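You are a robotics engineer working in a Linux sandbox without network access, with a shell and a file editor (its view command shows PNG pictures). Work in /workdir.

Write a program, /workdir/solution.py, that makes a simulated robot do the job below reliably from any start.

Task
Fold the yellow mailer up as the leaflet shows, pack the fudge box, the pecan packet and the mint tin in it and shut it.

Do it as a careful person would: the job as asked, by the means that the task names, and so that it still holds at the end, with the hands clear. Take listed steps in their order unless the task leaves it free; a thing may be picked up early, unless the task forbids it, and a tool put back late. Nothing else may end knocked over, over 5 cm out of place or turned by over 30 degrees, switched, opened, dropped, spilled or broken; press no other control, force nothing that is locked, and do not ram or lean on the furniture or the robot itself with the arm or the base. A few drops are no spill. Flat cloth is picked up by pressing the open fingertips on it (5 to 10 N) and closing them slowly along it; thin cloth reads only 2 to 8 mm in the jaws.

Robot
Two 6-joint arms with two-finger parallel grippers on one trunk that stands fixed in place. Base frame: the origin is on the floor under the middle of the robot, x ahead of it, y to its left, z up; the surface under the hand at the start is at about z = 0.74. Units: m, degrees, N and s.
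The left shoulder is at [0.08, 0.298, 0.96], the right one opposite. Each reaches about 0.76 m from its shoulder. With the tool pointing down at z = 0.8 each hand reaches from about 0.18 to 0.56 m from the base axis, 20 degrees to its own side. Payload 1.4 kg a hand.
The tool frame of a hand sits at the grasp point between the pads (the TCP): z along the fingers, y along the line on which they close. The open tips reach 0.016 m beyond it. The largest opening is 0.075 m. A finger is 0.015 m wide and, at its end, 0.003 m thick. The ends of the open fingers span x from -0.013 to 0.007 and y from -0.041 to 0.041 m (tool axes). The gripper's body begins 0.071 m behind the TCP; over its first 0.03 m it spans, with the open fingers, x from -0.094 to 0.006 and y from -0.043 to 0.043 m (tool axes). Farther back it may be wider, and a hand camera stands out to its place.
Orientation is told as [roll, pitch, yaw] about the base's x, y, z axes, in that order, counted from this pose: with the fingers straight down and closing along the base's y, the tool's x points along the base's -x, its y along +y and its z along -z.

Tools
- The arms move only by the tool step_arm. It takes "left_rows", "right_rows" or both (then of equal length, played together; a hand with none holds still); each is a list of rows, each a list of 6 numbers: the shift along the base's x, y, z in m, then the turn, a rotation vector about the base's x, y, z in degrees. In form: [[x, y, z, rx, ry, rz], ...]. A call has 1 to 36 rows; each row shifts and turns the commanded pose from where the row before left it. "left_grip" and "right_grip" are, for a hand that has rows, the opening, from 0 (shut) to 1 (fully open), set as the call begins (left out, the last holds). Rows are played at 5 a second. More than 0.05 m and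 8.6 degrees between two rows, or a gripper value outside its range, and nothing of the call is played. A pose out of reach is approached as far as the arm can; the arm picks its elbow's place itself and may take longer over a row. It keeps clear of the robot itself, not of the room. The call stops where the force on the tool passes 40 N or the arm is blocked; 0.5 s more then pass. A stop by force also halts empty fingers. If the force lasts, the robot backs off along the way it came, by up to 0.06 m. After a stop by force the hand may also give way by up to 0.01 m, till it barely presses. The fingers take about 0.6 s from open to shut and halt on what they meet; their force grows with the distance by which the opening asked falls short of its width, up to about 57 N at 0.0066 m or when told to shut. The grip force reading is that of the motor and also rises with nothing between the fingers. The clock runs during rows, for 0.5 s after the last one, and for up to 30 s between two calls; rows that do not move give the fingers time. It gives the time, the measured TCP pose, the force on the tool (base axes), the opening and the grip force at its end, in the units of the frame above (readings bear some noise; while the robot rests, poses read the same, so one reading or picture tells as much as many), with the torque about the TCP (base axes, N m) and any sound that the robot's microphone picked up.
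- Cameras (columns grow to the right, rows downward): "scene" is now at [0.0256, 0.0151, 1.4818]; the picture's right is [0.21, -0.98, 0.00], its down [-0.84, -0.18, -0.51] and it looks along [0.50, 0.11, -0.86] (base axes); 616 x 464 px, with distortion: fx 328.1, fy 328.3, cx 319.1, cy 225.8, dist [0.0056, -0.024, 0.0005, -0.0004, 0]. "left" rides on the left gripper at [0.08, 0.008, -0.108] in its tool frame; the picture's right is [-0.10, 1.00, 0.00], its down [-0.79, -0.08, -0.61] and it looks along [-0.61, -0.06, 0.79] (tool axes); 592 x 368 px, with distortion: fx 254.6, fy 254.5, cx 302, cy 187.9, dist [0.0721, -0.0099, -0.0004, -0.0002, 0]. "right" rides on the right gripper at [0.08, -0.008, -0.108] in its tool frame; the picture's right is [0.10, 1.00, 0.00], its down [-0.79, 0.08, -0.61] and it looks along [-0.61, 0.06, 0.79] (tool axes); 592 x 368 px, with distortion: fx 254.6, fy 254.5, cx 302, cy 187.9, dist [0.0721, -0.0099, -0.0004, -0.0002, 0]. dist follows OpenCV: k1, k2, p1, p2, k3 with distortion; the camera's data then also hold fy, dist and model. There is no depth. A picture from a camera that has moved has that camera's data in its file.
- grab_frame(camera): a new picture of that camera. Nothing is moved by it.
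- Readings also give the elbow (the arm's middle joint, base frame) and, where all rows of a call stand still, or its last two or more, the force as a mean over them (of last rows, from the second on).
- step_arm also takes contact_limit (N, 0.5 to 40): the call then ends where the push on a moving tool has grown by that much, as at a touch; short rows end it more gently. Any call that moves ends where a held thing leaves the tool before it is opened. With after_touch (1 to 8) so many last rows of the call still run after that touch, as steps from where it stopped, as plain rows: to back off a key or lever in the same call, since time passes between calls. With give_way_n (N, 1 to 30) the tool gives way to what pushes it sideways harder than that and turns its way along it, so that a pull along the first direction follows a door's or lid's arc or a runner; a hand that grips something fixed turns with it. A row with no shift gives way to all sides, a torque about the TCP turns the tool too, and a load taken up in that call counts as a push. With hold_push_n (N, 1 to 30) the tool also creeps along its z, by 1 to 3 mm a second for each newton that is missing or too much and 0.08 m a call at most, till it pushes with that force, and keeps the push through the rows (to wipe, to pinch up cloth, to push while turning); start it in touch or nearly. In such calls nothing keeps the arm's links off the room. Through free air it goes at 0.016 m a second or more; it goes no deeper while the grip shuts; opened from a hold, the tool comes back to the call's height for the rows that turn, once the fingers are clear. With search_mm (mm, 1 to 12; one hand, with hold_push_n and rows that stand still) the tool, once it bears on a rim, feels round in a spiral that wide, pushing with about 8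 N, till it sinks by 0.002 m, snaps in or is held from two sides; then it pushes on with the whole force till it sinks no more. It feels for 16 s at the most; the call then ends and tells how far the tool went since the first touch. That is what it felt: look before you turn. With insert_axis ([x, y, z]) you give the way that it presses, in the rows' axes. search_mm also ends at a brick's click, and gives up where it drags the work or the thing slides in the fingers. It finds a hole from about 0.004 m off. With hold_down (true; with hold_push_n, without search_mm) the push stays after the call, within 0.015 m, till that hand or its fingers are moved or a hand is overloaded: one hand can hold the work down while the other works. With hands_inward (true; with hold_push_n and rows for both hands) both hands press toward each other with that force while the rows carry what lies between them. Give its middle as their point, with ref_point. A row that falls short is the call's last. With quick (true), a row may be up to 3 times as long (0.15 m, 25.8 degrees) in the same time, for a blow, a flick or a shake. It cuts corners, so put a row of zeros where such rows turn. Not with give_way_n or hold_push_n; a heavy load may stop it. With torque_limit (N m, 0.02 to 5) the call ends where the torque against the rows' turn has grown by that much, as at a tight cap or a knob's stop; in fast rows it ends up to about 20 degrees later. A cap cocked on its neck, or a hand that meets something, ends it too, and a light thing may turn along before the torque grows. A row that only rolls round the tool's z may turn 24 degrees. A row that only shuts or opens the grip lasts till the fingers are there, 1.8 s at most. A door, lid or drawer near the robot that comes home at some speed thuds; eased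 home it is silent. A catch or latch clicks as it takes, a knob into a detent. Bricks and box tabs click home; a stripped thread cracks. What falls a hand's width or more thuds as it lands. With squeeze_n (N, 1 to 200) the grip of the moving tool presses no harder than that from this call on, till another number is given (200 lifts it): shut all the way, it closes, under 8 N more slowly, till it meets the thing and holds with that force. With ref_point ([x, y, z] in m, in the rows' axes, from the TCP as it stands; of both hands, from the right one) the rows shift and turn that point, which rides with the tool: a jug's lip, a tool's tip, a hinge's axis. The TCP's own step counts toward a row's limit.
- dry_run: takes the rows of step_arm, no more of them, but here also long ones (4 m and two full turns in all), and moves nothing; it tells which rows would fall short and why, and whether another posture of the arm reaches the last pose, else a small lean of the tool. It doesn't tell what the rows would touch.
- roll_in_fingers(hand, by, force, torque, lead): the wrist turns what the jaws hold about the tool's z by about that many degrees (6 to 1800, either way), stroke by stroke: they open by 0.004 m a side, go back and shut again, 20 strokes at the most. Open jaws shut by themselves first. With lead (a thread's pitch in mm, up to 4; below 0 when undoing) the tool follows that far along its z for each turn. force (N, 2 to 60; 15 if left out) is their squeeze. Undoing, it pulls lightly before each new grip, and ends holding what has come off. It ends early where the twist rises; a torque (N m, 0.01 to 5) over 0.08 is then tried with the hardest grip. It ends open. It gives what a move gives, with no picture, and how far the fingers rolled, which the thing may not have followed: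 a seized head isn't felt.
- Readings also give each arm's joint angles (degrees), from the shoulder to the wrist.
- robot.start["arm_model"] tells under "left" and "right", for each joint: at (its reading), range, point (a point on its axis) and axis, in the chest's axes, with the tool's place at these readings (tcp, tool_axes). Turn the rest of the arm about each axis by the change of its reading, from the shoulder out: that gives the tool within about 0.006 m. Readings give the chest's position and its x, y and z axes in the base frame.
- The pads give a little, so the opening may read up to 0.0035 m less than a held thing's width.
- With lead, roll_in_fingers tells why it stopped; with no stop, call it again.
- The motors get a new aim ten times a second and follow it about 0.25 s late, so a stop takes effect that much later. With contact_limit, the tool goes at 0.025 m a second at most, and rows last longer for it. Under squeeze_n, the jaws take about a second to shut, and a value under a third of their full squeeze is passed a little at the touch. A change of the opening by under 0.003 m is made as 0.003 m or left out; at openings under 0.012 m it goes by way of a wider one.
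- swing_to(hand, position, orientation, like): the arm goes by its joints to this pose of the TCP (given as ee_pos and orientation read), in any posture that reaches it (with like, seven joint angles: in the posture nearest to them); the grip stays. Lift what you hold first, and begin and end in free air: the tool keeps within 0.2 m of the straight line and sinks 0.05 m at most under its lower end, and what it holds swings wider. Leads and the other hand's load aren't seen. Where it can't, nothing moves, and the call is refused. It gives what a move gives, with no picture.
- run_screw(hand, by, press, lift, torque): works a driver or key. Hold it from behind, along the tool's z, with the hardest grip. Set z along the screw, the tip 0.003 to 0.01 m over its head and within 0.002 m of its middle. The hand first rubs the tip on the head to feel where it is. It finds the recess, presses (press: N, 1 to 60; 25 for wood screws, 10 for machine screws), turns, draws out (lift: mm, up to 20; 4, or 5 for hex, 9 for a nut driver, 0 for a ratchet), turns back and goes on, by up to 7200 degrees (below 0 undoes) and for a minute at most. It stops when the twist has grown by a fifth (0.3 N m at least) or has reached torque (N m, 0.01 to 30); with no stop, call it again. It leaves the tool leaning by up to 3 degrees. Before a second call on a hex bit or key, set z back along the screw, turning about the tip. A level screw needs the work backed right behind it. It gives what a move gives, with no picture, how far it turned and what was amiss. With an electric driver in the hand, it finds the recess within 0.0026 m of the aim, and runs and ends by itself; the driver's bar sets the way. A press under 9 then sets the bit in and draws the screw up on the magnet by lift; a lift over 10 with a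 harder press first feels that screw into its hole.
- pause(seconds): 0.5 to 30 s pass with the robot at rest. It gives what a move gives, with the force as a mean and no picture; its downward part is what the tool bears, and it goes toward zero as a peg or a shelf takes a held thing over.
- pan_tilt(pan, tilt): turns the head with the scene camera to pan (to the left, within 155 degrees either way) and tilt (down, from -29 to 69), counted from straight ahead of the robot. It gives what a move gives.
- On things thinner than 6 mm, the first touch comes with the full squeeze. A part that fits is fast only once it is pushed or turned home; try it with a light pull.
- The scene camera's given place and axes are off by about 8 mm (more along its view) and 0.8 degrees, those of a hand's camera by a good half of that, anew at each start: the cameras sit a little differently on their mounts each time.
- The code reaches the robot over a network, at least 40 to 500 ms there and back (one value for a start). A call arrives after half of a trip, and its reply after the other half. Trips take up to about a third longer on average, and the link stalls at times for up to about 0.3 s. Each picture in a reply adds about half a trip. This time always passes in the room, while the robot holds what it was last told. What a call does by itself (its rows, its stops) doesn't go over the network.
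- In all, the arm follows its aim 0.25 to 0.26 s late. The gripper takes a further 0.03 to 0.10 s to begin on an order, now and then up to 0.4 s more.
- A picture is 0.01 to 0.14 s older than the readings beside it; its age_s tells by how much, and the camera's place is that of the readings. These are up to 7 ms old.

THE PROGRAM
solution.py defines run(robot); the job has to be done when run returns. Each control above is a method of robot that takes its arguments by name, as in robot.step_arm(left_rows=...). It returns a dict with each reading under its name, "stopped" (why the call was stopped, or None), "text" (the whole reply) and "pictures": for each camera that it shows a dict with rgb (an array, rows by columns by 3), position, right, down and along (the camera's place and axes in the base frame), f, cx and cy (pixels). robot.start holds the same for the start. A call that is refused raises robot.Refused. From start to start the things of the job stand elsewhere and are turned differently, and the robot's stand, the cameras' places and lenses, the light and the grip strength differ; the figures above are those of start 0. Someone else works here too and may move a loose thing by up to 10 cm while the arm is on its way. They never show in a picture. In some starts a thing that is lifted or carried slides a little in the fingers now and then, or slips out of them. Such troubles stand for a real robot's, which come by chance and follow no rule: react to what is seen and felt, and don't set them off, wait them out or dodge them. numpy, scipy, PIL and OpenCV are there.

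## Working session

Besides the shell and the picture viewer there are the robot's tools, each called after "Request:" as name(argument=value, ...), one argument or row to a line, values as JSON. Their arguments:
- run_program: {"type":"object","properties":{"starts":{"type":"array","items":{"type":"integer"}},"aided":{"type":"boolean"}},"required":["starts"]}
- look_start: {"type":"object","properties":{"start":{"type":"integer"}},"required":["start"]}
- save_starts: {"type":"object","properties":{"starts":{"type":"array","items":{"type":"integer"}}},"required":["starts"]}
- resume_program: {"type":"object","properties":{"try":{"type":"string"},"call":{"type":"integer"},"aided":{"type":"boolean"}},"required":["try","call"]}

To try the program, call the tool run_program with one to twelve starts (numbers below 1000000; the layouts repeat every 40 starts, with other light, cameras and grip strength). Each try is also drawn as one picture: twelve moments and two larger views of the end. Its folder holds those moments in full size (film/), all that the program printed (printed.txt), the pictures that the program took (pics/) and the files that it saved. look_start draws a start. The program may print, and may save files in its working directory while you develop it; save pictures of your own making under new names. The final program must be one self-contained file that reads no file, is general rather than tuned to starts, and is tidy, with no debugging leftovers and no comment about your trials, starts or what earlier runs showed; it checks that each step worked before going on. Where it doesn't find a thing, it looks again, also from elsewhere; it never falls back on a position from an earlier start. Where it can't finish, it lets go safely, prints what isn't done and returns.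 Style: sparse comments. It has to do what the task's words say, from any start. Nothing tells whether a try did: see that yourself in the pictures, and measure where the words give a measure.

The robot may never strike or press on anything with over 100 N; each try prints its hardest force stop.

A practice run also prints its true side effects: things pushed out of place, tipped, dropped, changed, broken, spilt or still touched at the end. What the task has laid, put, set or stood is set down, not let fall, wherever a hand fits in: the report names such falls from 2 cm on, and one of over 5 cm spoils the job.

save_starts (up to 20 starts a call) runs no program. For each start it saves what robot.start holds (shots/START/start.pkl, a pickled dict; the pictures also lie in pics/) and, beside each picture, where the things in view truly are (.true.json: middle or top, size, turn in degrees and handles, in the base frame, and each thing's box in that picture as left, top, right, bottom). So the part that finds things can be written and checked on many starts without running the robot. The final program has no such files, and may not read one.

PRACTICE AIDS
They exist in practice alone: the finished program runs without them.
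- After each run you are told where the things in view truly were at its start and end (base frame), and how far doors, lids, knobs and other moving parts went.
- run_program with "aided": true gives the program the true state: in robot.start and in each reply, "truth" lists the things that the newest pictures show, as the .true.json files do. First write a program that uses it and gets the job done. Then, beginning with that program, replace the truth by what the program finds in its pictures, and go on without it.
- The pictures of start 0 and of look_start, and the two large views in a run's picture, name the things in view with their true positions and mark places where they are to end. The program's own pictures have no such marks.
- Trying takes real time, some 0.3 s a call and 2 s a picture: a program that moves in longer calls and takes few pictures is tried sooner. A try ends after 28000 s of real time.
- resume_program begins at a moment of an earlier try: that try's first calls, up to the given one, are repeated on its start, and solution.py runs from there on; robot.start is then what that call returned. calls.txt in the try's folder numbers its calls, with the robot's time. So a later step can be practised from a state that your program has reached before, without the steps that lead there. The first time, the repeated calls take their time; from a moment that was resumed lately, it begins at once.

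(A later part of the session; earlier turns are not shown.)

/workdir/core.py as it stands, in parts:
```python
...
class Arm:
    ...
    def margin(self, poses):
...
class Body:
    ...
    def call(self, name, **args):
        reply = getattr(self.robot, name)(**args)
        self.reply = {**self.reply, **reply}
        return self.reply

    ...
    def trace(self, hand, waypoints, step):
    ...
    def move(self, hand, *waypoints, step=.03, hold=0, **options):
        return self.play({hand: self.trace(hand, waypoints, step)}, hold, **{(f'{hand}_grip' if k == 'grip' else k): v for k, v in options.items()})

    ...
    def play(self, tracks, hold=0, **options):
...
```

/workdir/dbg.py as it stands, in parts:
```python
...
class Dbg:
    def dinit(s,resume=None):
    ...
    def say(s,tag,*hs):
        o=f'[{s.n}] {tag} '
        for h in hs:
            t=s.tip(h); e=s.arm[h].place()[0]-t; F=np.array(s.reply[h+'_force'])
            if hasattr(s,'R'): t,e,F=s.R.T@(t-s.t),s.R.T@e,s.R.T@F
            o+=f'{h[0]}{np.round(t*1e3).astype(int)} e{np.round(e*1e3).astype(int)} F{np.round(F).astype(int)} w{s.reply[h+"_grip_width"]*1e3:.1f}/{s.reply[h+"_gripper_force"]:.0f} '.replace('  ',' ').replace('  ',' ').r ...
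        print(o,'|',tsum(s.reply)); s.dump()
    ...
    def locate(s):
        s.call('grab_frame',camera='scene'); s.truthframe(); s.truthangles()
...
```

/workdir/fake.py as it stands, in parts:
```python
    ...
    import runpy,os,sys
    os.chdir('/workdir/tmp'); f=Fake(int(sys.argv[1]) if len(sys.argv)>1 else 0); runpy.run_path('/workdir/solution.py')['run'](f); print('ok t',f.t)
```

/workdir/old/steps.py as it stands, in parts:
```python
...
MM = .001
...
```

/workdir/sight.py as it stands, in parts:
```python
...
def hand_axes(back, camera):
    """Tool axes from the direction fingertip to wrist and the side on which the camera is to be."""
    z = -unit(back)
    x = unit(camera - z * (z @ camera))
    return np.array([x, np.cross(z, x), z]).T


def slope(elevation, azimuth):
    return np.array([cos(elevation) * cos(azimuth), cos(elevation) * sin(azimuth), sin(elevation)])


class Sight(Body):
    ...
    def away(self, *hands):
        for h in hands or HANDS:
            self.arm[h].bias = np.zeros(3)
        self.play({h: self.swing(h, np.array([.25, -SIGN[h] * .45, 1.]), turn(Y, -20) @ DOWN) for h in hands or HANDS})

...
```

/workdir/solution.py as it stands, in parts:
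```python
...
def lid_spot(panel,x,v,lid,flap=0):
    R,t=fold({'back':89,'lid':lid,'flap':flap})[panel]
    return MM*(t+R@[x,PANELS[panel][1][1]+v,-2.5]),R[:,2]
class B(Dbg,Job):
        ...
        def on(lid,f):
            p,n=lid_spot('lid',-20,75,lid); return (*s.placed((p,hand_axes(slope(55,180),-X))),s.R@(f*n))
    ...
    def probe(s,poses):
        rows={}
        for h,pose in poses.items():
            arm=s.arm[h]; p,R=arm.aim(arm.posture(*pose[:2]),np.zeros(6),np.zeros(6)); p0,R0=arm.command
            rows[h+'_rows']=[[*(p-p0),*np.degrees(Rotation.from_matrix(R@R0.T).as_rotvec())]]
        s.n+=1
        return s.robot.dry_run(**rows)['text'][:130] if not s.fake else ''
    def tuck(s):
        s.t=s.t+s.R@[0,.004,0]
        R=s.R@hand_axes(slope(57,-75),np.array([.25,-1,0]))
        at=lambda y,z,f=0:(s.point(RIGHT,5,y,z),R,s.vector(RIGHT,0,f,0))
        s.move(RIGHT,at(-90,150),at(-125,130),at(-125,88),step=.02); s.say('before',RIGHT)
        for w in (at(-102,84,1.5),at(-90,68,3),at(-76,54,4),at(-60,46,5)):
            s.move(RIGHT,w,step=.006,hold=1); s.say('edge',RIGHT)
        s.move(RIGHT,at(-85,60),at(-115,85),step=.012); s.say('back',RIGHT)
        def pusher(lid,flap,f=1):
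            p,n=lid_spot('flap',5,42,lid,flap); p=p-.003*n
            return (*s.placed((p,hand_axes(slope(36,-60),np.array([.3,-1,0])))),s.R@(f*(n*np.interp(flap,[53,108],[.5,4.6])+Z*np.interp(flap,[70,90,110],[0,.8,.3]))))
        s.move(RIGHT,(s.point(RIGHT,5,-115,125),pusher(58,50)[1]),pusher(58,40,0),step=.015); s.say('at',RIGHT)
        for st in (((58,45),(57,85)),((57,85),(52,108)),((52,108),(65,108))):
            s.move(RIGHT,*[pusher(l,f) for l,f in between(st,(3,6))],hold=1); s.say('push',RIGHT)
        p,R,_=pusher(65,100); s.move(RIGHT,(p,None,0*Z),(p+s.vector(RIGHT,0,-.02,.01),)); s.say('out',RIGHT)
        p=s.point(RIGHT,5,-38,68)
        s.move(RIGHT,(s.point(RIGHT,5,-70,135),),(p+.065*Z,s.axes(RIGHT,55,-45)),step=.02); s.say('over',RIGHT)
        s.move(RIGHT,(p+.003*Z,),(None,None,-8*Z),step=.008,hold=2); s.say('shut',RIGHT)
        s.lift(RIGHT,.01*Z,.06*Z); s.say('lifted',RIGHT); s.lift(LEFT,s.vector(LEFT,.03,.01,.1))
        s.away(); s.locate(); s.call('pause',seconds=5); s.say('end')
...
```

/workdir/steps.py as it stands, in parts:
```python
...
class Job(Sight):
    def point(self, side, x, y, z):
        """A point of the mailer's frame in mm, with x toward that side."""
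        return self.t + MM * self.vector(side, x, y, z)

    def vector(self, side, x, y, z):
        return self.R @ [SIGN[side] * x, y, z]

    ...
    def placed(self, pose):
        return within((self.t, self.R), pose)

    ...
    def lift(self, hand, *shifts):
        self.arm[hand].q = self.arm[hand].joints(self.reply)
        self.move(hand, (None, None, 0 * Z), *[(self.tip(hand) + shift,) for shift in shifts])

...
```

```bash
cd /workdir; python3 - <<'E'
s=open('solution.py').read()
s=s.replace("R=s.R@hand_axes(slope(57,-75),np.array([.25,-1,0]))","R=s.R@hand_axes(slope(45,-50),np.array([0,-1,0]))")
s=s.replace("s.point(RIGHT,5,y,z),R","s.point(RIGHT,0,y,z),R")
open('solution.py','w').write(s)
E
python3 fake.py | tail -1
```

```text
ok t 36.800000000000004
```

Request:
resume_program(
  try="074_start0",
  call=354,
  aided=true,
)

```text
start 0: the program ran to its end; ended at 769 s after 18 calls; force stops 0; side effects: none; picture: runs/076_start0/film.png
truly, at the start (base frame, m): yellow mailer middle [0.4, 0.108, 0.741], turned -89.0 degrees; fudge box middle [0.301, 0.407, 0.749], turned -158.0 degrees; yellow mailer inside top [0.404, 0.108, 0.743], turned -89.0 degrees; pecan packet middle [0.553, 0.327, 0.748], turned -106.0 degrees; mint tin middle [0.438, -0.321, 0.748], turned 178.0 degrees; yellow mailer right front ear middle [0.317, -0.007, 0.741], turned to -0.0 degrees (shut 90.0, open 0.0); yellow mailer left front ear middle [0.313, 0.22, 0.741], turned to -0.0 degrees (shut 90.0, open 0.0); yellow mailer right outer wall middle [0.402, -0.018, 0.741], turned to -0.0 degrees (shut 90.0, open 0.0); yellow mailer front wall middle [0.314, 0.106, 0.741], turned to 0.0 degrees (shut 90.0, open 0.0); yellow mailer right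 wall top middle [0.403, -0.054, 0.741], turned to 0.0 degrees (shut 90.0, open 0.0); yellow mailer left wall top middle [0.398, 0.27, 0.741], turned to 0.0 degrees (shut 90.0, open 0.0); yellow mailer right inner wall middle [0.403, -0.089, 0.741], turned to 0.0 degrees (shut 90.0, open 0.0); yellow mailer left inner wall middle [0.397, 0.305, 0.741], turned to 0.0 degrees (shut 90.0, open 0.0); yellow mailer left outer wall middle [0.398, 0.234, 0.741], turned to -0.0 degrees (shut 90.0, open 0.0); yellow mailer left back ear middle [0.483, 0.223, 0.741], turned to 0.0 degrees (shut 90.0, open 0.0); yellow mailer right back ear middle [0.487, -0.004, 0.741], turned to 0.0 degrees (shut 90.0, open 0.0)
truly, at the end (base frame, m): yellow mailer middle [0.423, -0.011, 0.741], turned -82.0 degrees; pecan packet middle [0.428, -0.018, 0.769], turned -170.0 degrees; mint tin middle [0.424, -0.015, 0.786], turned -168.0 degrees
truly, parts that move: yellow mailer right front ear turns from 90 (shut) to 0 (open) degrees: -0 at the start, -0 to -0 on the way, -0 at the end; yellow mailer left front ear turns from 90 (shut) to 0 (open) degrees: -0 at the start, -0 to -0 on the way, -0 at the end; yellow mailer right outer wall turns from 90 (shut) to 0 (open) degrees: -0 at the start, -0 to 89.6 on the way, 89.6 at the end; yellow mailer front wall turns from 90 (shut) to 0 (open) degrees: 0 at the start, 0 to 91.2 on the way, 91 at the end; yellow mailer right wall top turns from 90 (shut) to 0 (open) degrees: 0 at the start, 0 to 87.3 on the way, 87.2 at the end; yellow mailer left wall top turns from 90 (shut) to 0 (open) degrees: 0 at the start, 0 to 86.6 on the way, 86.6 at the end; yellow mailer right inner wall turns from 90 (shut) to 0 (open) degrees: 0 at the start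, 0 to 92.1 on the way, 92.1 at the end; yellow mailer left inner wall turns from 90 (shut) to 0 (open) degrees: 0 at the start, 0 to 92.8 on the way, 92.8 at the end
[355] before r[4 -129 84] e[-4 4 4] F[0 1 1] w0.0/42  | M[0.423, -0.008, 0.741] y-89 t0 F=91 B=91 lo=89.6 lt=86.6 li=92.8 ro=89.6 rt=87.3 ri=92.1 L=66 rw=89 T=23 
[356] edge r[2 -109 80] e[-2 7 4] F[2 -6 1] w0.0/43  | M[0.423, -0.008, 0.741] y-89 t0 F=91 B=91 lo=89.6 lt=86.6 li=92.8 ro=89.6 rt=87.3 ri=92.1 L=65 rw=89 T=33 
[357] edge r[3 -103 61] e[-3 13 7] F[1 -6 1] w0.0/43  | M[0.423, -0.008, 0.741] y-89 t0 F=91 B=91 lo=89.6 lt=86.6 li=92.8 ro=89.6 rt=87.3 ri=92.1 L=65 rw=88 T=53 
[358] edge r[5 -76 53] e[-5 0 1] F[1 -4 0] w0.0/43  | M[0.424, -0.009, 0.741] y-87 t0 F=91 B=91 lo=89.6 lt=86.6 li=92.8 ro=89.6 rt=87.3 ri=92.1 L=57 rw=88 T=88 
[359] edge r[11 -56 47] e[-11 -4 -1] F[5 -13 6] w0.0/43  | M[0.426, -0.013, 0.741] y-82 t0 F=91 B=91 lo=89.6 lt=86.6 li=92.8 ro=89.6 rt=87.3 ri=92.1 L=56 rw=88 T=105 
[360] back r[-1 -113 89] e[1 -2 -4] F[-1 1 -1] w0.0/42  | M[0.425, -0.011, 0.741] y-83 t0 F=91 B=91 lo=89.6 lt=86.6 li=92.8 ro=89.6 rt=87.3 ri=92.1 L=56 rw=88 T=54 
[361] at r[7 -74 125] e[-2 -1 -1] F[1 -2 1] w0.0/43  | M[0.425, -0.011, 0.741] y-83 t0 F=91 B=91 lo=89.6 lt=86.6 li=92.8 ro=89.6 rt=87.3 ri=92.1 L=56 rw=88 T=54 
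[362] push r[8 -65 92] e[-3 3 3] F[0 -2 2] w0.0/42  | M[0.425, -0.011, 0.741] y-83 t0 F=91 B=91 lo=89.6 lt=86.6 li=92.8 ro=89.6 rt=87.3 ri=92.1 L=58 rw=88 T=77 
[363] push r[7 -47 93] e[-2 1 2] F[1 -5 1] w0.0/42  | M[0.425, -0.011, 0.741] y-83 t0 F=91 B=91 lo=89.6 lt=86.6 li=92.8 ro=89.6 rt=87.3 ri=92.1 L=55 rw=88 T=104 
[364] push r[7 -43 78] e[-2 -7 -6] F[0 -2 2] w0.0/42  | M[0.425, -0.011, 0.741] y-83 t0 F=91 B=91 lo=89.6 lt=86.6 li=92.8 ro=89.6 rt=87.3 ri=92.1 L=55 rw=88 T=116 
[365] out r[5 -76 86] e[0 0 -3] F[-1 1 0] w0.0/42  | M[0.425, -0.011, 0.741] y-83 t0 F=91 B=91 lo=89.6 lt=86.6 li=92.8 ro=89.6 rt=87.3 ri=92.1 L=55 rw=88 T=79 
[366] over r[6 -32 137] e[-1 -6 -4] F[1 -2 0] w0.0/42  | M[0.425, -0.011, 0.741] y-83 t0 F=91 B=91 lo=89.6 lt=86.6 li=92.8 ro=89.6 rt=87.3 ri=92.1 L=54 rw=88 T=62 
[367] shut r[3 -57 69] e[2 19 2] F[2 -4 12] w0.0/43  | M[0.425, -0.011, 0.741] y-83 t0 F=91 B=91 lo=89.6 lt=86.6 li=92.8 ro=89.6 rt=87.2 ri=92.1 L=86 rw=89 T=48 
[368] lifted r[-2 -51 137] e[6 -6 -8] F[0 0 0] w0.0/43  | M[0.425, -0.011, 0.741] y-83 t0 F=91 B=91 lo=89.6 lt=86.6 li=92.8 ro=89.6 rt=87.2 ri=92.1 L=66 rw=89 T=48 
[372] end  | M[0.423, -0.011, 0.741] y-82 t0
```

```bash
cd /workdir; python3 - <<'E'
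s=open('solution.py').read()
i=s.index("    def tuck(s):")
s=s[:i]+'''    def on(s,lid,f,v=78):
        p,n=lid_spot('lid',-52,v,lid); return (*s.placed((p,hand_axes(slope(50,180),-Y))),s.R@(f*n))
    def tuck(s):
        s.t=s.t+s.R@[0,.004,0]
        s.lift(LEFT,s.vector(LEFT,.01,.01,.06))
        s.move(LEFT,(s.point(LEFT,80,60,150),s.on(60,0)[1]),s.on(50,0),s.on(60,0),step=.02); s.say('on',LEFT)
        R=s.R@hand_axes(slope(45,-50),np.array([0,-1,0]))
        at=lambda y,z,f=0:(s.point(RIGHT,0,y,z),R,s.vector(RIGHT,0,f,0))
        s.move(RIGHT,at(-90,150),at(-125,130),at(-125,88),step=.02); s.say('before',RIGHT)
        for w,l in ((at(-102,84,1.5),58),(at(-90,68,3),55),(at(-74,62,3.5),52),(at(-62,80,3.5),50),(at(-44,82,4),50)):
            s.play({RIGHT:s.trace(RIGHT,[w],.006),LEFT:s.trace(LEFT,[s.on(l,0)],.006)},1); s.say('edge',*HANDS)
        for l,f in ((58,2),(66,3),(74,4)):
            s.move(LEFT,s.on(l,f),step=.005,hold=1); s.say('lower',*HANDS)
        s.move(RIGHT,at(-60,85),at(-90,100),step=.012); s.say('back',RIGHT)
        s.move(LEFT,s.on(82,4),s.on(90,5),s.on(90,12),step=.005,hold=3); s.say('shut',LEFT)
        s.lift(LEFT,.01*Z,.07*Z); s.say('lifted',LEFT)
        s.away(); s.locate(); s.call('pause',seconds=5); s.say('end')
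def run(robot):
    b=B(robot); b.dinit(('074',354))
    b.tuck()
'''
open('solution.py','w').write(s)
E
python3 fake.py | tail -1
```

```text
ok t 34.50000000000001
```

Request:
resume_program(
  try="074_start0",
  call=354,
  aided=true,
)

```text
start 0: the program ran to its end; ended at 767 s after 17 calls; force stops 0; side effects: none; picture: runs/077_start0/film.png
truly, at the start (base frame, m): yellow mailer middle [0.4, 0.108, 0.741], turned -89.0 degrees; fudge box middle [0.301, 0.407, 0.749], turned -158.0 degrees; yellow mailer inside top [0.404, 0.108, 0.743], turned -89.0 degrees; pecan packet middle [0.553, 0.327, 0.748], turned -106.0 degrees; mint tin middle [0.438, -0.321, 0.748], turned 178.0 degrees; yellow mailer right front ear middle [0.317, -0.007, 0.741], turned to -0.0 degrees (shut 90.0, open 0.0); yellow mailer left front ear middle [0.313, 0.22, 0.741], turned to -0.0 degrees (shut 90.0, open 0.0); yellow mailer right outer wall middle [0.402, -0.018, 0.741], turned to -0.0 degrees (shut 90.0, open 0.0); yellow mailer front wall middle [0.314, 0.106, 0.741], turned to 0.0 degrees (shut 90.0, open 0.0); yellow mailer right wall top middle [0.403, -0.054, 0.741], turned to 0.0 degrees (shut 90.0, open 0.0); yellow mailer left wall top middle [0.398, 0.27, 0.741], turned to 0.0 degrees (shut 90.0, open 0.0); yellow mailer right inner wall middle [0.403, -0.089, 0.741], turned to 0.0 degrees (shut 90.0, open 0.0); yellow mailer left inner wall middle [0.397, 0.305, 0.741], turned to 0.0 degrees (shut 90.0, open 0.0); yellow mailer left outer wall middle [0.398, 0.234, 0.741], turned to -0.0 degrees (shut 90.0, open 0.0); yellow mailer left back ear middle [0.483, 0.223, 0.741], turned to 0.0 degrees (shut 90.0, open 0.0); yellow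 mailer right back ear middle [0.487, -0.004, 0.741], turned to 0.0 degrees (shut 90.0, open 0.0)
truly, at the end (base frame, m): yellow mailer middle [0.502, 0.018, 0.741], turned -73.0 degrees; yellow mailer inside top [0.505, 0.019, 0.743], turned -73.0 degrees; pecan packet middle [0.508, 0.011, 0.769], turned -162.0 degrees; mint tin middle [0.504, 0.013, 0.786], turned -159.0 degrees
truly, parts that move: yellow mailer right front ear turns from 90 (shut) to 0 (open) degrees: -0 at the start, -0 to -0 on the way, -0 at the end; yellow mailer left front ear turns from 90 (shut) to 0 (open) degrees: -0 at the start, -0 to -0 on the way, -0 at the end; yellow mailer right outer wall turns from 90 (shut) to 0 (open) degrees: -0 at the start, -0 to 89.6 on the way, 89.6 at the end; yellow mailer front wall turns from 90 (shut) to 0 (open) degrees: 0 at the start, 0 to 91.1 on the way, 91 at the end; yellow mailer right wall top turns from 90 (shut) to 0 (open) degrees: 0 at the start, 0 to 87.3 on the way, 87.3 at the end; yellow mailer left wall top turns from 90 (shut) to 0 (open) degrees: 0 at the start, 0 to 86.6 on the way, 86.6 at the end; yellow mailer right inner wall turns from 90 (shut) to 0 (open) degrees: 0 at the start, 0 to 92.1 on the way, 92.1 at the end; yellow mailer left inner wall turns from 90 (shut) to 0 (open) degrees: 0 at the start, 0 to 92.8 on the way, 92.8 at the end
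 l[-52 -19 105] e[0 9 4] F[1 1 0] w0.0/42  | M[0.422, -0.008, 0.741] y-88 t0 F=91 B=91 lo=89.6 lt=86.6 li=92.8 ro=89.6 rt=87.3 ri=92.1 L=67 rw=89 T=23 
[357] before r[4 -130 84] e[-4 5 4] F[0 0 1] w0.0/43  | M[0.422, -0.008, 0.741] y-88 t0 F=91 B=91 lo=89.6 lt=86.6 li=92.8 ro=89.6 rt=87.3 ri=92.1 L=67 rw=89 T=23 
[358] edge l[-52 -13 106] e[0 4 5] F[0 0 -1] w0.0/41 r[3 -100 86] e[-3 -2 -2] F[1 -2 0] w0.0/43  | M[0.433, -0.005, 0.741] y-86 t0 F=91 B=91 lo=89.6 lt=86.6 li=92.8 ro=89.6 rt=87.3 ri=92.1 L=67 rw=89 T=24 
[359] edge l[-53 -10 109] e[1 3 5] F[-1 0 0] w0.0/42 r[1 -79 75] e[-1 -11 -7] F[2 -3 1] w0.0/42  | M[0.453, 0.001, 0.741] y-83 t0 F=91 B=91 lo=89.6 lt=86.6 li=92.8 ro=89.6 rt=87.3 ri=92.1 L=68 rw=89 T=28 
[360] edge l[-53 -8 113] e[1 5 4] F[0 -2 0] w0.0/43 r[0 -55 77] e[0 -19 -15] F[1 -2 1] w0.0/43  | M[0.476, 0.005, 0.741] y-82 t0 F=91 B=91 lo=89.6 lt=86.6 li=92.8 ro=89.6 rt=87.3 ri=92.1 L=68 rw=89 T=26 
[361] edge l[-53 -5 117] e[1 3 2] F[-1 -2 1] w0.0/42 r[0 -43 92] e[0 -19 -12] F[1 0 -1] w0.0/43  | M[0.484, 0.007, 0.741] y-82 t0 F=91 B=91 lo=89.6 lt=86.6 li=92.8 ro=89.6 rt=87.3 ri=92.1 L=64 rw=88 T=24 
[362] edge l[-53 -3 118] e[1 1 1] F[-1 -1 0] w0.0/42 r[3 -25 93] e[-3 -19 -11] F[1 -3 1] w0.0/42  | M[0.498, 0.016, 0.741] y-75 t0 F=91 B=91 lo=89.6 lt=86.6 li=92.8 ro=89.6 rt=87.3 ri=92.1 L=64 rw=88 T=24 
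[363] lower l[-52 -12 109] e[0 3 2] F[1 3 2] w0.0/42 r[4 -27 90] e[-4 -17 -8] F[1 -2 -1] w0.0/43  | M[0.499, 0.017, 0.741] y-74 t0 F=91 B=91 lo=89.6 lt=86.6 li=92.8 ro=89.6 rt=87.3 ri=92.1 L=69 rw=89 T=22 
[364] lower l[-53 -17 100] e[1 2 1] F[1 3 3] w0.0/42 r[5 -29 87] e[-5 -15 -5] F[1 -2 -2] w0.0/43  | M[0.499, 0.018, 0.741] y-74 t0 F=91 B=91 lo=89.6 lt=86.6 li=92.8 ro=89.6 rt=87.3 ri=92.1 L=72 rw=89 T=20 
[365] lower l[-59 -34 77] e[7 16 14] F[0 -1 2] w0.0/42 r[3 -25 91] e[-3 -19 -9] F[0 -1 -1] w0.0/43  | M[0.499, 0.019, 0.741] y-74 t0 F=91 B=91 lo=89.6 lt=86.6 li=92.8 ro=89.6 rt=87.3 ri=92.1 L=79 rw=89 T=26 
[366] back r[-1 -89 102] e[1 -1 -2] F[-1 2 0] w0.0/42  | M[0.499, 0.019, 0.741] y-74 t0 F=91 B=91 lo=89.6 lt=86.6 li=92.8 ro=89.6 rt=87.3 ri=92.1 L=79 rw=89 T=26 
[367] shut l[-66 -41 44] e[14 18 27] F[-1 0 10] w0.0/41  | M[0.499, 0.019, 0.742] y-74 t0 F=91 B=91 lo=89.6 lt=86.6 li=92.8 ro=89.6 rt=87.3 ri=92.1 L=87 rw=89 T=36 
[368] lifted l[-64 -40 116] e[-3 -1 -2] F[1 0 0] w0.0/42  | M[0.502, 0.018, 0.741] y-73 t0 F=91 B=91 lo=89.6 lt=86.6 li=92.8 ro=89.6 rt=87.3 ri=92.1 L=64 rw=88 T=24 
[371] end  | M[0.502, 0.018, 0.741] y-73 t0
```

```bash
cd /workdir; python3 - <<'E'
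s=open('solution.py').read()
i=s.index("    def on(s,lid,f,v=78):")
s=s[:i]+'''    def tuck(s):
        s.t=s.t+s.R@[0,.004,0]
        R=s.R@hand_axes(slope(45,-50),np.array([0,-1,0]))
        at=lambda y,z,f=0:(s.point(RIGHT,-8,y,z),R,s.vector(RIGHT,0,f,0))
        s.move(RIGHT,at(-90,150),at(-125,130),at(-125,88),step=.02); s.say('before',RIGHT)
        for w in (at(-102,84,1.5),at(-90,68,3),at(-76,56,4),at(-66,56,4)):
            s.move(RIGHT,w,step=.006,hold=1); s.say('edge',RIGHT)
        s.move(RIGHT,at(-85,60),at(-115,85),at(-105,135),step=.015); s.say('back',RIGHT)
        J=s.R@hand_axes(cos(40)*slope(62,-90)+sin(40)*X,X); j=s.R@slope(28,90)
        jaw=lambda y,z,w=75,fy=0,fz=0:(s.point(RIGHT,8,y,z)+MM*w/2*j,J,s.vector(RIGHT,0,fy,fz))
        print(s.arm[RIGHT].margin([jaw(-76,135),jaw(-58,78),jaw(-67,45,45)]))
        for w in (jaw(-76,135),jaw(-45,85,45)):
            print(s.probe({RIGHT:(w[0]+.06*Y,w[1])}))
        s.move(RIGHT,jaw(-76,135),grip=1); s.say('over',RIGHT)
        for w in (jaw(-74,107),jaw(-66,90,75,1.2,-1),jaw(-58,78,75,2.3,-1.2)):
            s.move(RIGHT,w,step=.006,hold=1); s.say('face',RIGHT)
        s.move(RIGHT,jaw(-45,85,45,3,-.5),grip=.6,hold=2); s.say('squeezed',RIGHT)
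        s.move(RIGHT,jaw(-45,71,45,2,-3),step=.005,hold=1); s.say('in',RIGHT)
        s.move(RIGHT,jaw(-67,68,45,0,-3),step=.005,hold=1); s.say('out',RIGHT)
        s.move(RIGHT,jaw(-70,46,45,0,-4),jaw(-70,46,45,0,-10),step=.005,hold=3); s.say('shut',RIGHT)
        s.lift(RIGHT,.01*Z,.07*Z); s.say('lifted',RIGHT); s.lift(LEFT,s.vector(LEFT,.03,.01,.1))
        s.away(); s.locate(); s.call('pause',seconds=5); s.say('end')
def run(robot):
    b=B(robot); b.dinit(('074',354))
    b.tuck()
'''
open('solution.py','w').write(s)
E
python3 fake.py | grep -v '^\['
```

```text
41.13338530138696


ok t 39.300000000000004
```

Request:
resume_program(
  try="074_start0",
  call=354,
  aided=true,
)

```text
start 0: the program crashed; ended at 750 s after 12 calls; force stops 0; side effects: care box flap is still touched; care box back is still touched; picture: runs/078_start0/film.png
truly, at the start (base frame, m): yellow mailer middle [0.4, 0.108, 0.741], turned -89.0 degrees; fudge box middle [0.301, 0.407, 0.749], turned -158.0 degrees; yellow mailer inside top [0.404, 0.108, 0.743], turned -89.0 degrees; pecan packet middle [0.553, 0.327, 0.748], turned -106.0 degrees; mint tin middle [0.438, -0.321, 0.748], turned 178.0 degrees; yellow mailer right front ear middle [0.317, -0.007, 0.741], turned to -0.0 degrees (shut 90.0, open 0.0); yellow mailer left front ear middle [0.313, 0.22, 0.741], turned to -0.0 degrees (shut 90.0, open 0.0); yellow mailer right outer wall middle [0.402, -0.018, 0.741], turned to -0.0 degrees (shut 90.0, open 0.0); yellow mailer front wall middle [0.314, 0.106, 0.741], turned to 0.0 degrees (shut 90.0, open 0.0); yellow mailer right wall top middle [0.403, -0.054, 0.741], turned to 0.0 degrees (shut 90.0, open 0.0); yellow mailer left wall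 top middle [0.398, 0.27, 0.741], turned to 0.0 degrees (shut 90.0, open 0.0); yellow mailer right inner wall middle [0.403, -0.089, 0.741], turned to 0.0 degrees (shut 90.0, open 0.0); yellow mailer left inner wall middle [0.397, 0.305, 0.741], turned to 0.0 degrees (shut 90.0, open 0.0); yellow mailer left outer wall middle [0.398, 0.234, 0.741], turned to -0.0 degrees (shut 90.0, open 0.0); yellow mailer left back ear middle [0.483, 0.223, 0.741], turned to 0.0 degrees (shut 90.0, open 0.0); yellow mailer right back ear middle [0.487, -0.004, 0.741], turned to 0.0 degrees (shut 90.0, open 0.0)
truly, at the end (base frame, m): yellow mailer middle [0.423, -0.009, 0.741], turned -88.0 degrees; fudge box middle [0.421, -0.009, 0.752], turned -177.0 degrees; yellow mailer back wall middle [0.477, -0.007, 0.774], turned to 91.1 degrees (shut 90.0, open 0.0); yellow mailer tuck flap middle [0.363, -0.011, 0.818], turned to 79.0 degrees (shut 90.0, open 0.0); yellow mailer lid middle [0.427, -0.009, 0.825], turned to 68.8 degrees (shut 90.0, open 0.0); yellow mailer front wall middle [0.37, -0.011, 0.774], turned to 90.6 degrees (shut 90.0, open 0.0); yellow mailer right lid wing middle [0.421, -0.091, 0.802], turned to 88.6 degrees (shut 90.0, open 0.0); yellow mailer right wall top middle [0.427, -0.099, 0.807], turned to 87.3 degrees (shut 90.0, open 0.0); yellow mailer right front ear middle [0.397, -0.1, 0.772], turned to 89.5 degrees (shut 90.0, open 0.0); yellow mailer right inner wall middle [0.426, -0.095, 0.775], turned to 92.1 degrees (shut 90.0, open 0.0); yellow mailer right outer wall middle [0.427, -0.102, 0.774], turned to 89.6 degrees (shut 90.0, open 0.0); yellow mailer left lid wing middle [0.415, 0.074, 0.802], turned to 88.6 degrees (shut 90.0, open 0.0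); yellow mailer left wall top middle [0.42, 0.081, 0.807], turned to 86.6 degrees (shut 90.0, open 0.0); yellow mailer left inner wall middle [0.42, 0.078, 0.775], turned to 92.8 degrees (shut 90.0, open 0.0); yellow mailer left outer wall middle [0.42, 0.085, 0.774], turned to 89.6 degrees (shut 90.0, open 0.0); leaflet middle [0.806, 0.205, 0.873], turned -84.0 degrees
truly, parts that move: yellow mailer right front ear turns from 90 (shut) to 0 (open) degrees: -0 at the start, -0 to 89.5 on the way, 89.5 at the end; yellow mailer left front ear turns from 90 (shut) to 0 (open) degrees: -0 at the start, -0 to -0 on the way, -0 at the end; yellow mailer right outer wall turns from 90 (shut) to 0 (open) degrees: -0 at the start, -0 to 89.6 on the way, 89.6 at the end; yellow mailer front wall turns from 90 (shut) to 0 (open) degrees: 0 at the start, 0 to 90.7 on the way, 90.6 at the end; yellow mailer right wall top turns from 90 (shut) to 0 (open) degrees: 0 at the start, 0 to 87.3 on the way, 87.3 at the end; yellow mailer left wall top turns from 90 (shut) to 0 (open) degrees: 0 at the start, 0 to 86.6 on the way, 86.6 at the end; yellow mailer right inner wall turns from 90 (shut) to 0 (open) degrees: 0 at the start, 0 to 92.1 on the way, 92.1 at the end; yellow mailer left inner wall turns from 90 (shut) to 0 (open) degrees: 0 at the start, 0 to 92.8 on the way, 92.8 at the end
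 
[357] edge r[-6 -103 62] e[-2 13 6] F[1 -6 1] w0.0/43  | M[0.423, -0.008, 0.741] y-89 t0 F=91 B=91 lo=89.6 lt=86.6 li=92.8 ro=89.6 rt=87.3 ri=92.1 L=65 rw=88 T=53 
[358] edge r[-5 -76 56] e[-3 0 0] F[1 -5 0] w0.0/43  | M[0.423, -0.009, 0.741] y-88 t0 F=91 B=91 lo=89.6 lt=86.6 li=92.8 ro=89.6 rt=87.3 ri=92.1 L=56 rw=88 T=88 
[359] edge r[-5 -67 53] e[-3 1 3] F[0 -5 0] w0.0/43  | M[0.423, -0.009, 0.741] y-88 t0 F=91 B=91 lo=89.6 lt=86.6 li=92.8 ro=89.6 rt=87.3 ri=92.1 L=54 rw=88 T=98 
[360] back r[-11 -102 142] e[3 -3 -7] F[0 -1 0] w0.0/42  | M[0.423, -0.009, 0.741] y-88 t0 F=91 B=91 lo=89.6 lt=86.6 li=92.8 ro=89.6 rt=87.3 ri=92.1 L=55 rw=88 T=50 
41.13338530138696
right hand would fall short: row 1 (row 1: the arm would meet the other arm; short by 0.024 m and 33.0 degrees; no clear posture r
right hand would fall short: row 1 (row 1: the arm would meet the other arm; short by 0.029 m and 29.0 degrees; another posture of
[363] over r[8 -42 153] e[0 -1 0] F[0 -2 0] w74.9/0  | M[0.423, -0.009, 0.741] y-88 t0 F=91 B=91 lo=89.6 lt=86.6 li=92.8 ro=89.6 rt=87.3 ri=92.1 L=55 rw=88 T=50 
[364] face r[10 -44 124] e[-2 3 1] F[-1 -1 2] w74.9/0  | M[0.423, -0.009, 0.741] y-88 t0 F=91 B=91 lo=89.6 lt=86.6 li=92.8 ro=89.6 rt=87.3 ri=92.1 L=58 rw=88 T=58 
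[365] face r[10 -40 103] e[-2 7 5] F[0 -2 1] w74.9/0  | M[0.423, -0.009, 0.741] y-88 t0 F=91 B=91 lo=89.6 lt=86.6 li=92.8 ro=89.6 rt=87.3 ri=92.1 L=64 rw=88 T=72 
  <366> right hand out of reach, approached as far as the arm can: row 3 (row 3: the arm would meet the other arm; short by 0.004 m and 0.0 degrees)
Traceback (most recent call last):
  File "solution.py", line 75, in run
    b.tuck()
    ~~~~~~^^
  File "solution.py", line 66, in tuck
    s.move(RIGHT,w,step=.006,hold=1); s.say('face',RIGHT)
    ~~~~~~^^^^^^^^^^^^^^^^^^^^^^^^^^
  File "/workdir/core.py", line 206, in move
    return self.play({hand: self.trace(hand, waypoints, step)}, hold, **{(f'{hand}_grip' if k == 'grip' else k): v for k, v in options.items()})
           ~~~~~~~~~^^^^^^^^^^^^^^^^^^^^^^^^^^^^^^^^^^^^^^^^^^^^^^^^^^^^^^^^^^^^^^^^^^^^^^^^^^^^^^^^^^^^^^^^^^^^^^^^^^^^^^^^^^^^^^^^^^^^^^^^^^^^
  File "/workdir/core.py", line 258, in play
    raise Trouble(self.reply['stopped'] or 'a move fell short')
core.Trouble: a move fell short
```

```bash
cd /workdir; python3 - <<'E'
s=open('solution.py').read()
i=s.index("        J=s.R@hand_axes(cos(40)"); k=s.index("        s.lift(RIGHT,.01*Z,.07*Z)")
s=s[:i]+'''        J=s.R@hand_axes(cos(52)*slope(62,-90)+sin(52)*X,X); j=s.R@slope(28,90)
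        jaw=lambda y,z,w=75,fy=0,fz=0:(s.point(RIGHT,20,y,z)+MM*w/2*j,J,s.vector(RIGHT,0,fy,fz))
        print(s.arm[RIGHT].margin([jaw(-76,135),jaw(-58,78),jaw(-67,45,45)]))
        s.move(RIGHT,jaw(-76,138),grip=1); s.say('over',RIGHT)
        for w in (jaw(-72,114),jaw(-63,100,75,1.5,-.5),jaw(-52,87,75,3,-.5)):
            s.move(RIGHT,w,step=.006,hold=1); s.say('face',RIGHT)
        s.move(RIGHT,jaw(-39,94,45,3.5,0),grip=.6,hold=2); s.say('squeezed',RIGHT)
        s.move(RIGHT,jaw(-43,71,45,2,-3),step=.005,hold=1); s.say('in',RIGHT)
        s.move(RIGHT,jaw(-67,66,45,0,-3),step=.005,hold=1); s.say('out',RIGHT)
        s.move(RIGHT,jaw(-70,46,45,0,-4),jaw(-70,46,45,0,-10),step=.005,hold=3); s.say('shut',RIGHT)
'''+s[k:]
open('solution.py','w').write(s)
E
python3 fake.py | grep -v '^\['
```

```text
35.591097426359624
ok t 39.5
```

Request:
resume_program(
  try="078_start0",
  call=354,
  aided=true,
)

```text
start 0: the program ran to its end; ended at 772 s after 19 calls; force stops 0; side effects: none; picture: runs/079_start0/film.png
truly, at the start (base frame, m): yellow mailer middle [0.4, 0.108, 0.741], turned -89.0 degrees; fudge box middle [0.301, 0.407, 0.749], turned -158.0 degrees; yellow mailer inside top [0.404, 0.108, 0.743], turned -89.0 degrees; pecan packet middle [0.553, 0.327, 0.748], turned -106.0 degrees; mint tin middle [0.438, -0.321, 0.748], turned 178.0 degrees; yellow mailer right front ear middle [0.317, -0.007, 0.741], turned to -0.0 degrees (shut 90.0, open 0.0); yellow mailer left front ear middle [0.313, 0.22, 0.741], turned to -0.0 degrees (shut 90.0, open 0.0); yellow mailer right outer wall middle [0.402, -0.018, 0.741], turned to -0.0 degrees (shut 90.0, open 0.0); yellow mailer front wall middle [0.314, 0.106, 0.741],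 turned to 0.0 degrees (shut 90.0, open 0.0); yellow mailer right wall top middle [0.403, -0.054, 0.741], turned to 0.0 degrees (shut 90.0, open 0.0); yellow mailer left wall top middle [0.398, 0.27, 0.741], turned to 0.0 degrees (shut 90.0, open 0.0); yellow mailer right inner wall middle [0.403, -0.089, 0.741], turned to 0.0 degrees (shut 90.0, open 0.0); yellow mailer left inner wall middle [0.397, 0.305, 0.741], turned to 0.0 degrees (shut 90.0, open 0.0); yellow mailer left outer wall middle [0.398, 0.234, 0.741], turned to -0.0 degrees (shut 90.0, open 0.0); yellow mailer left back ear middle [0.483, 0.223, 0.741], turned to 0.0 degrees (shut 90.0, open 0.0); yellow mailer right back ear middle [0.487, -0.004, 0.741], turned to 0.0 degrees (shut 90.0, open 0.0)
truly, at the end (base frame, m): yellow mailer middle [0.416, 0.0, 0.741], turned -93.0 degrees; pecan packet middle [0.421, -0.008, 0.769], turned 178.0 degrees; mint tin middle [0.419, -0.004, 0.786], turned -179.0 degrees; yellow mailer left wall top middle [0.421, 0.09, 0.807], turned to 86.6 degrees (shut 90.0, open 0.0)
truly, parts that move: yellow mailer right front ear turns from 90 (shut) to 0 (open) degrees: -0 at the start, -0 to -0 on the way, -0 at the end; yellow mailer left front ear turns from 90 (shut) to 0 (open) degrees: -0 at the start, -0 to -0 on the way, -0 at the end; yellow mailer right outer wall turns from 90 (shut) to 0 (open) degrees: -0 at the start, -0 to 89.6 on the way, 89.6 at the end; yellow mailer front wall turns from 90 (shut) to 0 (open) degrees: 0 at the start, 0 to 91.1 on the way, 91.1 at the end; yellow mailer right wall top turns from 90 (shut) to 0 (open) degrees: 0 at the start, 0 to 87.3 on the way, 87.3 at the end; yellow mailer left wall top turns from 90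 (shut) to 0 (open) degrees: 0 at the start, 0 to 86.6 on the way, 86.6 at the end; yellow mailer right inner wall turns from 90 (shut) to 0 (open) degrees: 0 at the start, 0 to 92.1 on the way, 92.1 at the end; yellow mailer left inner wall turns from 90 (shut) to 0 (open) degrees: 0 at the start, 0 to 92.8 on the way, 92.8 at the end
 4] F[0 1 1] w0.0/42  | M[0.423, -0.008, 0.741] y-89 t0 F=91 B=91 lo=89.6 lt=86.6 li=92.8 ro=89.6 rt=87.3 ri=92.1 L=66 rw=89 T=23 
[356] edge r[-6 -109 80] e[-2 7 4] F[1 -6 1] w0.0/43  | M[0.423, -0.008, 0.741] y-89 t0 F=91 B=91 lo=89.6 lt=86.6 li=92.8 ro=89.6 rt=87.3 ri=92.1 L=65 rw=88 T=34 
[357] edge r[-6 -103 62] e[-2 13 6] F[1 -6 1] w0.0/43  | M[0.423, -0.008, 0.741] y-89 t0 F=91 B=91 lo=89.6 lt=86.6 li=92.8 ro=89.6 rt=87.3 ri=92.1 L=65 rw=88 T=53 
[358] edge r[-3 -76 55] e[-5 0 1] F[1 -4 0] w0.0/43  | M[0.423, -0.009, 0.741] y-87 t0 F=91 B=91 lo=89.6 lt=86.6 li=92.8 ro=89.6 rt=87.3 ri=92.1 L=56 rw=88 T=88 
[359] edge r[-3 -66 53] e[-5 0 3] F[0 -5 -1] w0.0/43  | M[0.423, -0.009, 0.741] y-87 t0 F=91 B=91 lo=89.6 lt=86.6 li=92.8 ro=89.6 rt=87.3 ri=92.1 L=54 rw=88 T=98 
[360] back r[-11 -102 142] e[3 -3 -7] F[0 -1 0] w0.0/42  | M[0.423, -0.009, 0.741] y-87 t0 F=91 B=91 lo=89.6 lt=86.6 li=92.8 ro=89.6 rt=87.3 ri=92.1 L=55 rw=88 T=50 
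35.591097426359624
[361] over r[21 -41 156] e[-1 -2 -1] F[0 -1 0] w74.9/0  | M[0.423, -0.009, 0.741] y-87 t0 F=91 B=91 lo=89.6 lt=86.6 li=92.8 ro=89.6 rt=87.3 ri=92.1 L=55 rw=88 T=50 
[362] face r[19 -40 134] e[1 1 -2] F[1 -1 1] w74.9/0  | M[0.423, -0.009, 0.741] y-87 t0 F=91 B=91 lo=89.6 lt=86.6 li=92.8 ro=89.6 rt=87.3 ri=92.1 L=56 rw=88 T=55 
[363] face r[20 -26 124] e[0 -4 -6] F[0 -2 2] w74.9/0  | M[0.423, -0.009, 0.741] y-87 t0 F=91 B=91 lo=89.6 lt=86.6 li=92.8 ro=89.6 rt=87.3 ri=92.1 L=66 rw=89 T=55 
[364] face r[21 -6 116] e[-1 -13 -11] F[0 -2 1] w74.9/1  | M[0.423, -0.009, 0.741] y-87 t0 F=91 B=91 lo=89.6 lt=86.6 li=92.8 ro=89.6 rt=87.3 ri=92.1 L=75 rw=89 T=50 
[365] squeezed r[22 -1 119] e[-2 -19 -14] F[1 -1 1] w44.9/0  | M[0.423, -0.009, 0.741] y-87 t0 F=91 B=91 lo=89.6 lt=86.6 li=92.8 ro=89.6 rt=87.3 ri=92.1 L=73 rw=89 T=50 
[366] in r[25 -10 89] e[-5 -13 -8] F[-1 1 2] w44.9/0  | M[0.423, -0.009, 0.741] y-87 t0 F=91 B=91 lo=89.6 lt=86.6 li=92.8 ro=89.6 rt=87.3 ri=92.1 L=86 rw=89 T=48 
[367] out r[22 -34 89] e[-2 -13 -12] F[1 3 3] w44.9/0  | M[0.41, -0.009, 0.741] y-92 t0 F=91 B=91 lo=89.6 lt=86.6 li=92.8 ro=89.6 rt=87.3 ri=92.1 L=86 rw=89 T=45 
[368] shut r[16 -31 85] e[4 -19 -28] F[5 -3 18] w44.1/0  | M[0.416, 0.0, 0.741] y-93 t0 F=91 B=91 lo=89.6 lt=86.6 li=92.8 ro=89.6 rt=87.3 ri=92.1 L=87 rw=89 T=32 
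[369] lifted r[12 -24 168] e[4 -8 -13] F[0 0 -1] w44.9/0  | M[0.416, 0.0, 0.741] y-93 t0 F=91 B=91 lo=89.6 lt=86.6 li=92.8 ro=89.6 rt=87.3 ri=92.1 L=66 rw=89 T=38 
[373] end  | M[0.416, 0.0, 0.741] y-93 t0 lt=86.6
```

```bash
cd /workdir; python3 - <<'E'
s=open('solution.py').read()
i=s.index("    def tuck(s):")
s=s[:i]+'''    def on(s,lid,f,v=78):
        p,n=lid_spot('lid',-52,v,lid); return (*s.placed((p,hand_axes(slope(50,180),-Y))),s.R@(f*n))
    def tuck(s):
        s.t=s.t+s.R@[0,.004,0]
        R=s.R@hand_axes(slope(45,-50),np.array([0,-1,0]))
        at=lambda y,z,f=0,d=0,x=4:(s.point(RIGHT,x,y,z),R,s.vector(RIGHT,0,f,-d))
        s.move(RIGHT,at(-90,150),at(-125,130),at(-125,88),step=.02); s.say('before',RIGHT)
        for w in (at(-102,84,1.5),at(-90,68,3.5),at(-76,58,4),at(-68,62,3.7,0,8),at(-62,76,3.3,-.5,14),at(-44,76,3,0,20),at(-44,60,2.5,1,20),at(-46,58,.5,2,20)):
            s.move(RIGHT,w,step=.006,hold=1); s.say('edge',RIGHT)
        s.lift(LEFT,s.vector(LEFT,.01,.01,.06)); s.say('left up',*HANDS)
        s.move(LEFT,(s.point(LEFT,80,60,150),s.on(60,0)[1]),s.on(40,0),s.on(52,0),step=.02); s.say('on',*HANDS)
        for l,f in ((60,2),(68,3)):
            s.move(LEFT,s.on(l,f),step=.005,hold=1); s.say('lower',*HANDS)
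        s.move(RIGHT,at(-56,76,0,0,28),at(-85,100,0,0,40),step=.008); s.say('back',RIGHT)
        s.move(LEFT,s.on(80,4),s.on(90,5),s.on(90,12),step=.005,hold=3); s.say('shut',LEFT)
        s.lift(LEFT,.01*Z,.07*Z); s.say('lifted',LEFT)
        s.away(); s.locate(); s.call('pause',seconds=5); s.say('end')
def run(robot):
    b=B(robot); b.dinit(('074',354))
    b.tuck()
'''
open('solution.py','w').write(s)
E
python3 fake.py | grep -v '^\['
```

```text
ok t 37.1
```

Request:
resume_program(
  try="078_start0",
  call=354,
  aided=true,
)

```text
start 0: the program ran to its end; ended at 770 s after 19 calls; force stops 0; side effects: none; picture: runs/080_start0/film.png
truly, at the start (base frame, m): yellow mailer middle [0.4, 0.108, 0.741], turned -89.0 degrees; fudge box middle [0.301, 0.407, 0.749], turned -158.0 degrees; yellow mailer inside top [0.404, 0.108, 0.743], turned -89.0 degrees; pecan packet middle [0.553, 0.327, 0.748], turned -106.0 degrees; mint tin middle [0.438, -0.321, 0.748], turned 178.0 degrees; yellow mailer right front ear middle [0.317, -0.007, 0.741], turned to -0.0 degrees (shut 90.0, open 0.0); yellow mailer left front ear middle [0.313, 0.22, 0.741], turned to -0.0 degrees (shut 90.0, open 0.0); yellow mailer right outer wall middle [0.402, -0.018, 0.741], turned to -0.0 degrees (shut 90.0, open 0.0); yellow mailer front wall middle [0.314, 0.106, 0.741], turned to 0.0 degrees (shut 90.0, open 0.0); yellow mailer right wall top middle [0.403, -0.054, 0.741], turned to 0.0 degrees (shut 90.0, open 0.0); yellow mailer left wall top middle [0.398, 0.27, 0.741], turned to 0.0 degrees (shut 90.0, open 0.0); yellow mailer right inner wall middle [0.403, -0.089, 0.741], turned to 0.0 degrees (shut 90.0, open 0.0); yellow mailer left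 inner wall middle [0.397, 0.305, 0.741], turned to 0.0 degrees (shut 90.0, open 0.0); yellow mailer left outer wall middle [0.398, 0.234, 0.741], turned to -0.0 degrees (shut 90.0, open 0.0); yellow mailer left back ear middle [0.483, 0.223, 0.741], turned to 0.0 degrees (shut 90.0, open 0.0); yellow mailer right back ear middle [0.487, -0.004, 0.741], turned to 0.0 degrees (shut 90.0, open 0.0)
truly, at the end (base frame, m): yellow mailer middle [0.423, -0.005, 0.741], turned -68.0 degrees; pecan packet middle [0.43, -0.012, 0.769], turned -157.0 degrees; yellow mailer left wall top middle [0.389, 0.079, 0.807], turned to 86.6 degrees (shut 90.0, open 0.0)
truly, parts that move: yellow mailer right front ear turns from 90 (shut) to 0 (open) degrees: -0 at the start, -0 to -0 on the way, -0 at the end; yellow mailer left front ear turns from 90 (shut) to 0 (open) degrees: -0 at the start, -0 to -0 on the way, -0 at the end; yellow mailer right outer wall turns from 90 (shut) to 0 (open) degrees: -0 at the start, -0 to 89.6 on the way, 89.6 at the end; yellow mailer front wall turns from 90 (shut) to 0 (open) degrees: 0 at the start, 0 to 91.1 on the way, 91.1 at the end; yellow mailer right wall top turns from 90 (shut) to 0 (open) degrees: 0 at the start, 0 to 87.3 on the way, 87.3 at the end; yellow mailer left wall top turns from 90 (shut) to 0 (open) degrees: 0 at the start, 0 to 86.6 on the way, 86.6 at the end; yellow mailer right inner wall turns from 90 (shut) to 0 (open) degrees: 0 at the start, 0 to 92.1 on the way, 92.1 at the end; yellow mailer left inner wall turns from 90 (shut) to 0 (open) degrees: 0 at the start, 0 to 92.8 on the way, 92.8 at the end
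edge r[6 -102 62] e[-2 12 6] F[1 -6 1] w0.0/43  | M[0.423, -0.008, 0.741] y-88 t0 F=91 B=91 lo=89.6 lt=86.6 li=92.8 ro=89.6 rt=87.3 ri=92.1 L=65 rw=89 T=53 
[358] edge r[9 -77 56] e[-5 1 2] F[1 -5 1] w0.0/43  | M[0.424, -0.01, 0.741] y-87 t0 F=91 B=91 lo=89.6 lt=86.6 li=92.8 ro=89.6 rt=87.3 ri=92.1 L=56 rw=88 T=86 
[359] edge r[10 -73 58] e[-2 5 4] F[-1 -5 -2] w0.0/43  | M[0.424, -0.01, 0.741] y-87 t0 F=91 B=91 lo=89.6 lt=86.6 li=92.8 ro=89.6 rt=87.3 ri=92.1 L=54 rw=88 T=91 
[360] edge r[10 -67 75] e[4 5 1] F[-1 -4 -3] w0.0/42  | M[0.424, -0.01, 0.744] y-87 t3 F=91 B=91 lo=89.6 lt=86.6 li=92.8 ro=89.6 rt=87.3 ri=92.1 L=49 rw=88 T=91 
[361] edge r[13 -49 78] e[7 5 -2] F[1 -5 0] w0.0/42  | M[0.426, -0.011, 0.742] y-85 t1 F=91 B=90 lo=89.6 lt=86.6 li=92.8 ro=89.6 rt=87.3 ri=92.1 L=42 rw=88 T=106 
[362] edge r[19 -46 62] e[1 2 -2] F[1 -1 1] w0.0/42  | M[0.431, -0.014, 0.741] y-81 t0 F=91 B=90 lo=89.6 lt=86.6 li=92.8 ro=89.6 rt=87.3 ri=92.1 L=48 rw=88 T=109 
[363] edge r[19 -49 60] e[1 3 -2] F[0 0 4] w0.0/43  | M[0.431, -0.014, 0.741] y-81 t0 F=90 B=90 lo=89.6 lt=86.6 li=92.8 ro=89.6 rt=87.3 ri=92.1 L=50 rw=88 T=107 
[364] left up l[3 95 47] e[4 5 19] F[1 0 -2] w0.0/42 r[19 -49 60] e[1 3 -2] F[2 -3 5] w0.0/42  | M[0.431, -0.014, 0.741] y-81 t0 F=90 B=90 lo=89.6 lt=86.6 li=92.8 ro=89.6 rt=87.3 ri=92.1 L=50 rw=88 T=107 
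[365] on l[-53 1 121] e[1 -5 -4] F[0 4 1] w0.0/42 r[19 -49 60] e[1 3 -2] F[1 -2 6] w0.0/42  | M[0.431, -0.014, 0.741] y-81 t0 F=90 B=90 lo=89.6 lt=86.6 li=92.8 ro=89.6 rt=87.3 ri=92.1 L=50 rw=88 T=107 
[366] lower l[-50 2 117] e[-2 -12 -9] F[0 4 3] w0.0/42 r[19 -49 60] e[1 3 -2] F[0 -2 4] w0.0/43  | M[0.431, -0.014, 0.741] y-81 t0 F=90 B=90 lo=89.6 lt=86.6 li=92.8 ro=89.6 rt=87.3 ri=92.1 L=52 rw=88 T=106 
[367] lower l[-50 -3 110] e[-2 -13 -11] F[-2 5 6] w0.0/42 r[19 -50 59] e[1 4 -1] F[1 -2 5] w0.0/42  | M[0.431, -0.014, 0.741] y-81 t0 F=90 B=90 lo=89.6 lt=86.6 li=92.8 ro=89.6 rt=87.3 ri=92.1 L=58 rw=88 T=105 
[368] back r[39 -84 105] e[1 -1 -5] F[0 1 0] w0.0/42  | M[0.428, -0.01, 0.741] y-70 t0 F=89 B=90 lo=89.6 lt=86.6 li=92.8 ro=89.6 rt=87.3 ri=92.1 L=61 rw=88 T=54 
[369] shut l[-55 -29 70] e[3 7 0] F[-3 1 17] w0.0/42  | M[0.423, -0.005, 0.741] y-68 t0 F=91 B=91 lo=89.6 lt=86.6 li=92.8 ro=89.6 rt=87.3 ri=92.1 L=86 rw=89 T=46 
[370] lifted l[-55 -25 142] e[-1 -4 -1] F[0 1 0] w0.0/42  | M[0.423, -0.005, 0.741] y-68 t0 F=91 B=91 lo=89.6 lt=86.6 li=92.8 ro=89.6 rt=87.3 ri=92.1 L=66 rw=89 T=49 
[373] end  | M[0.423, -0.005, 0.741] y-68 t0 lt=86.6
```

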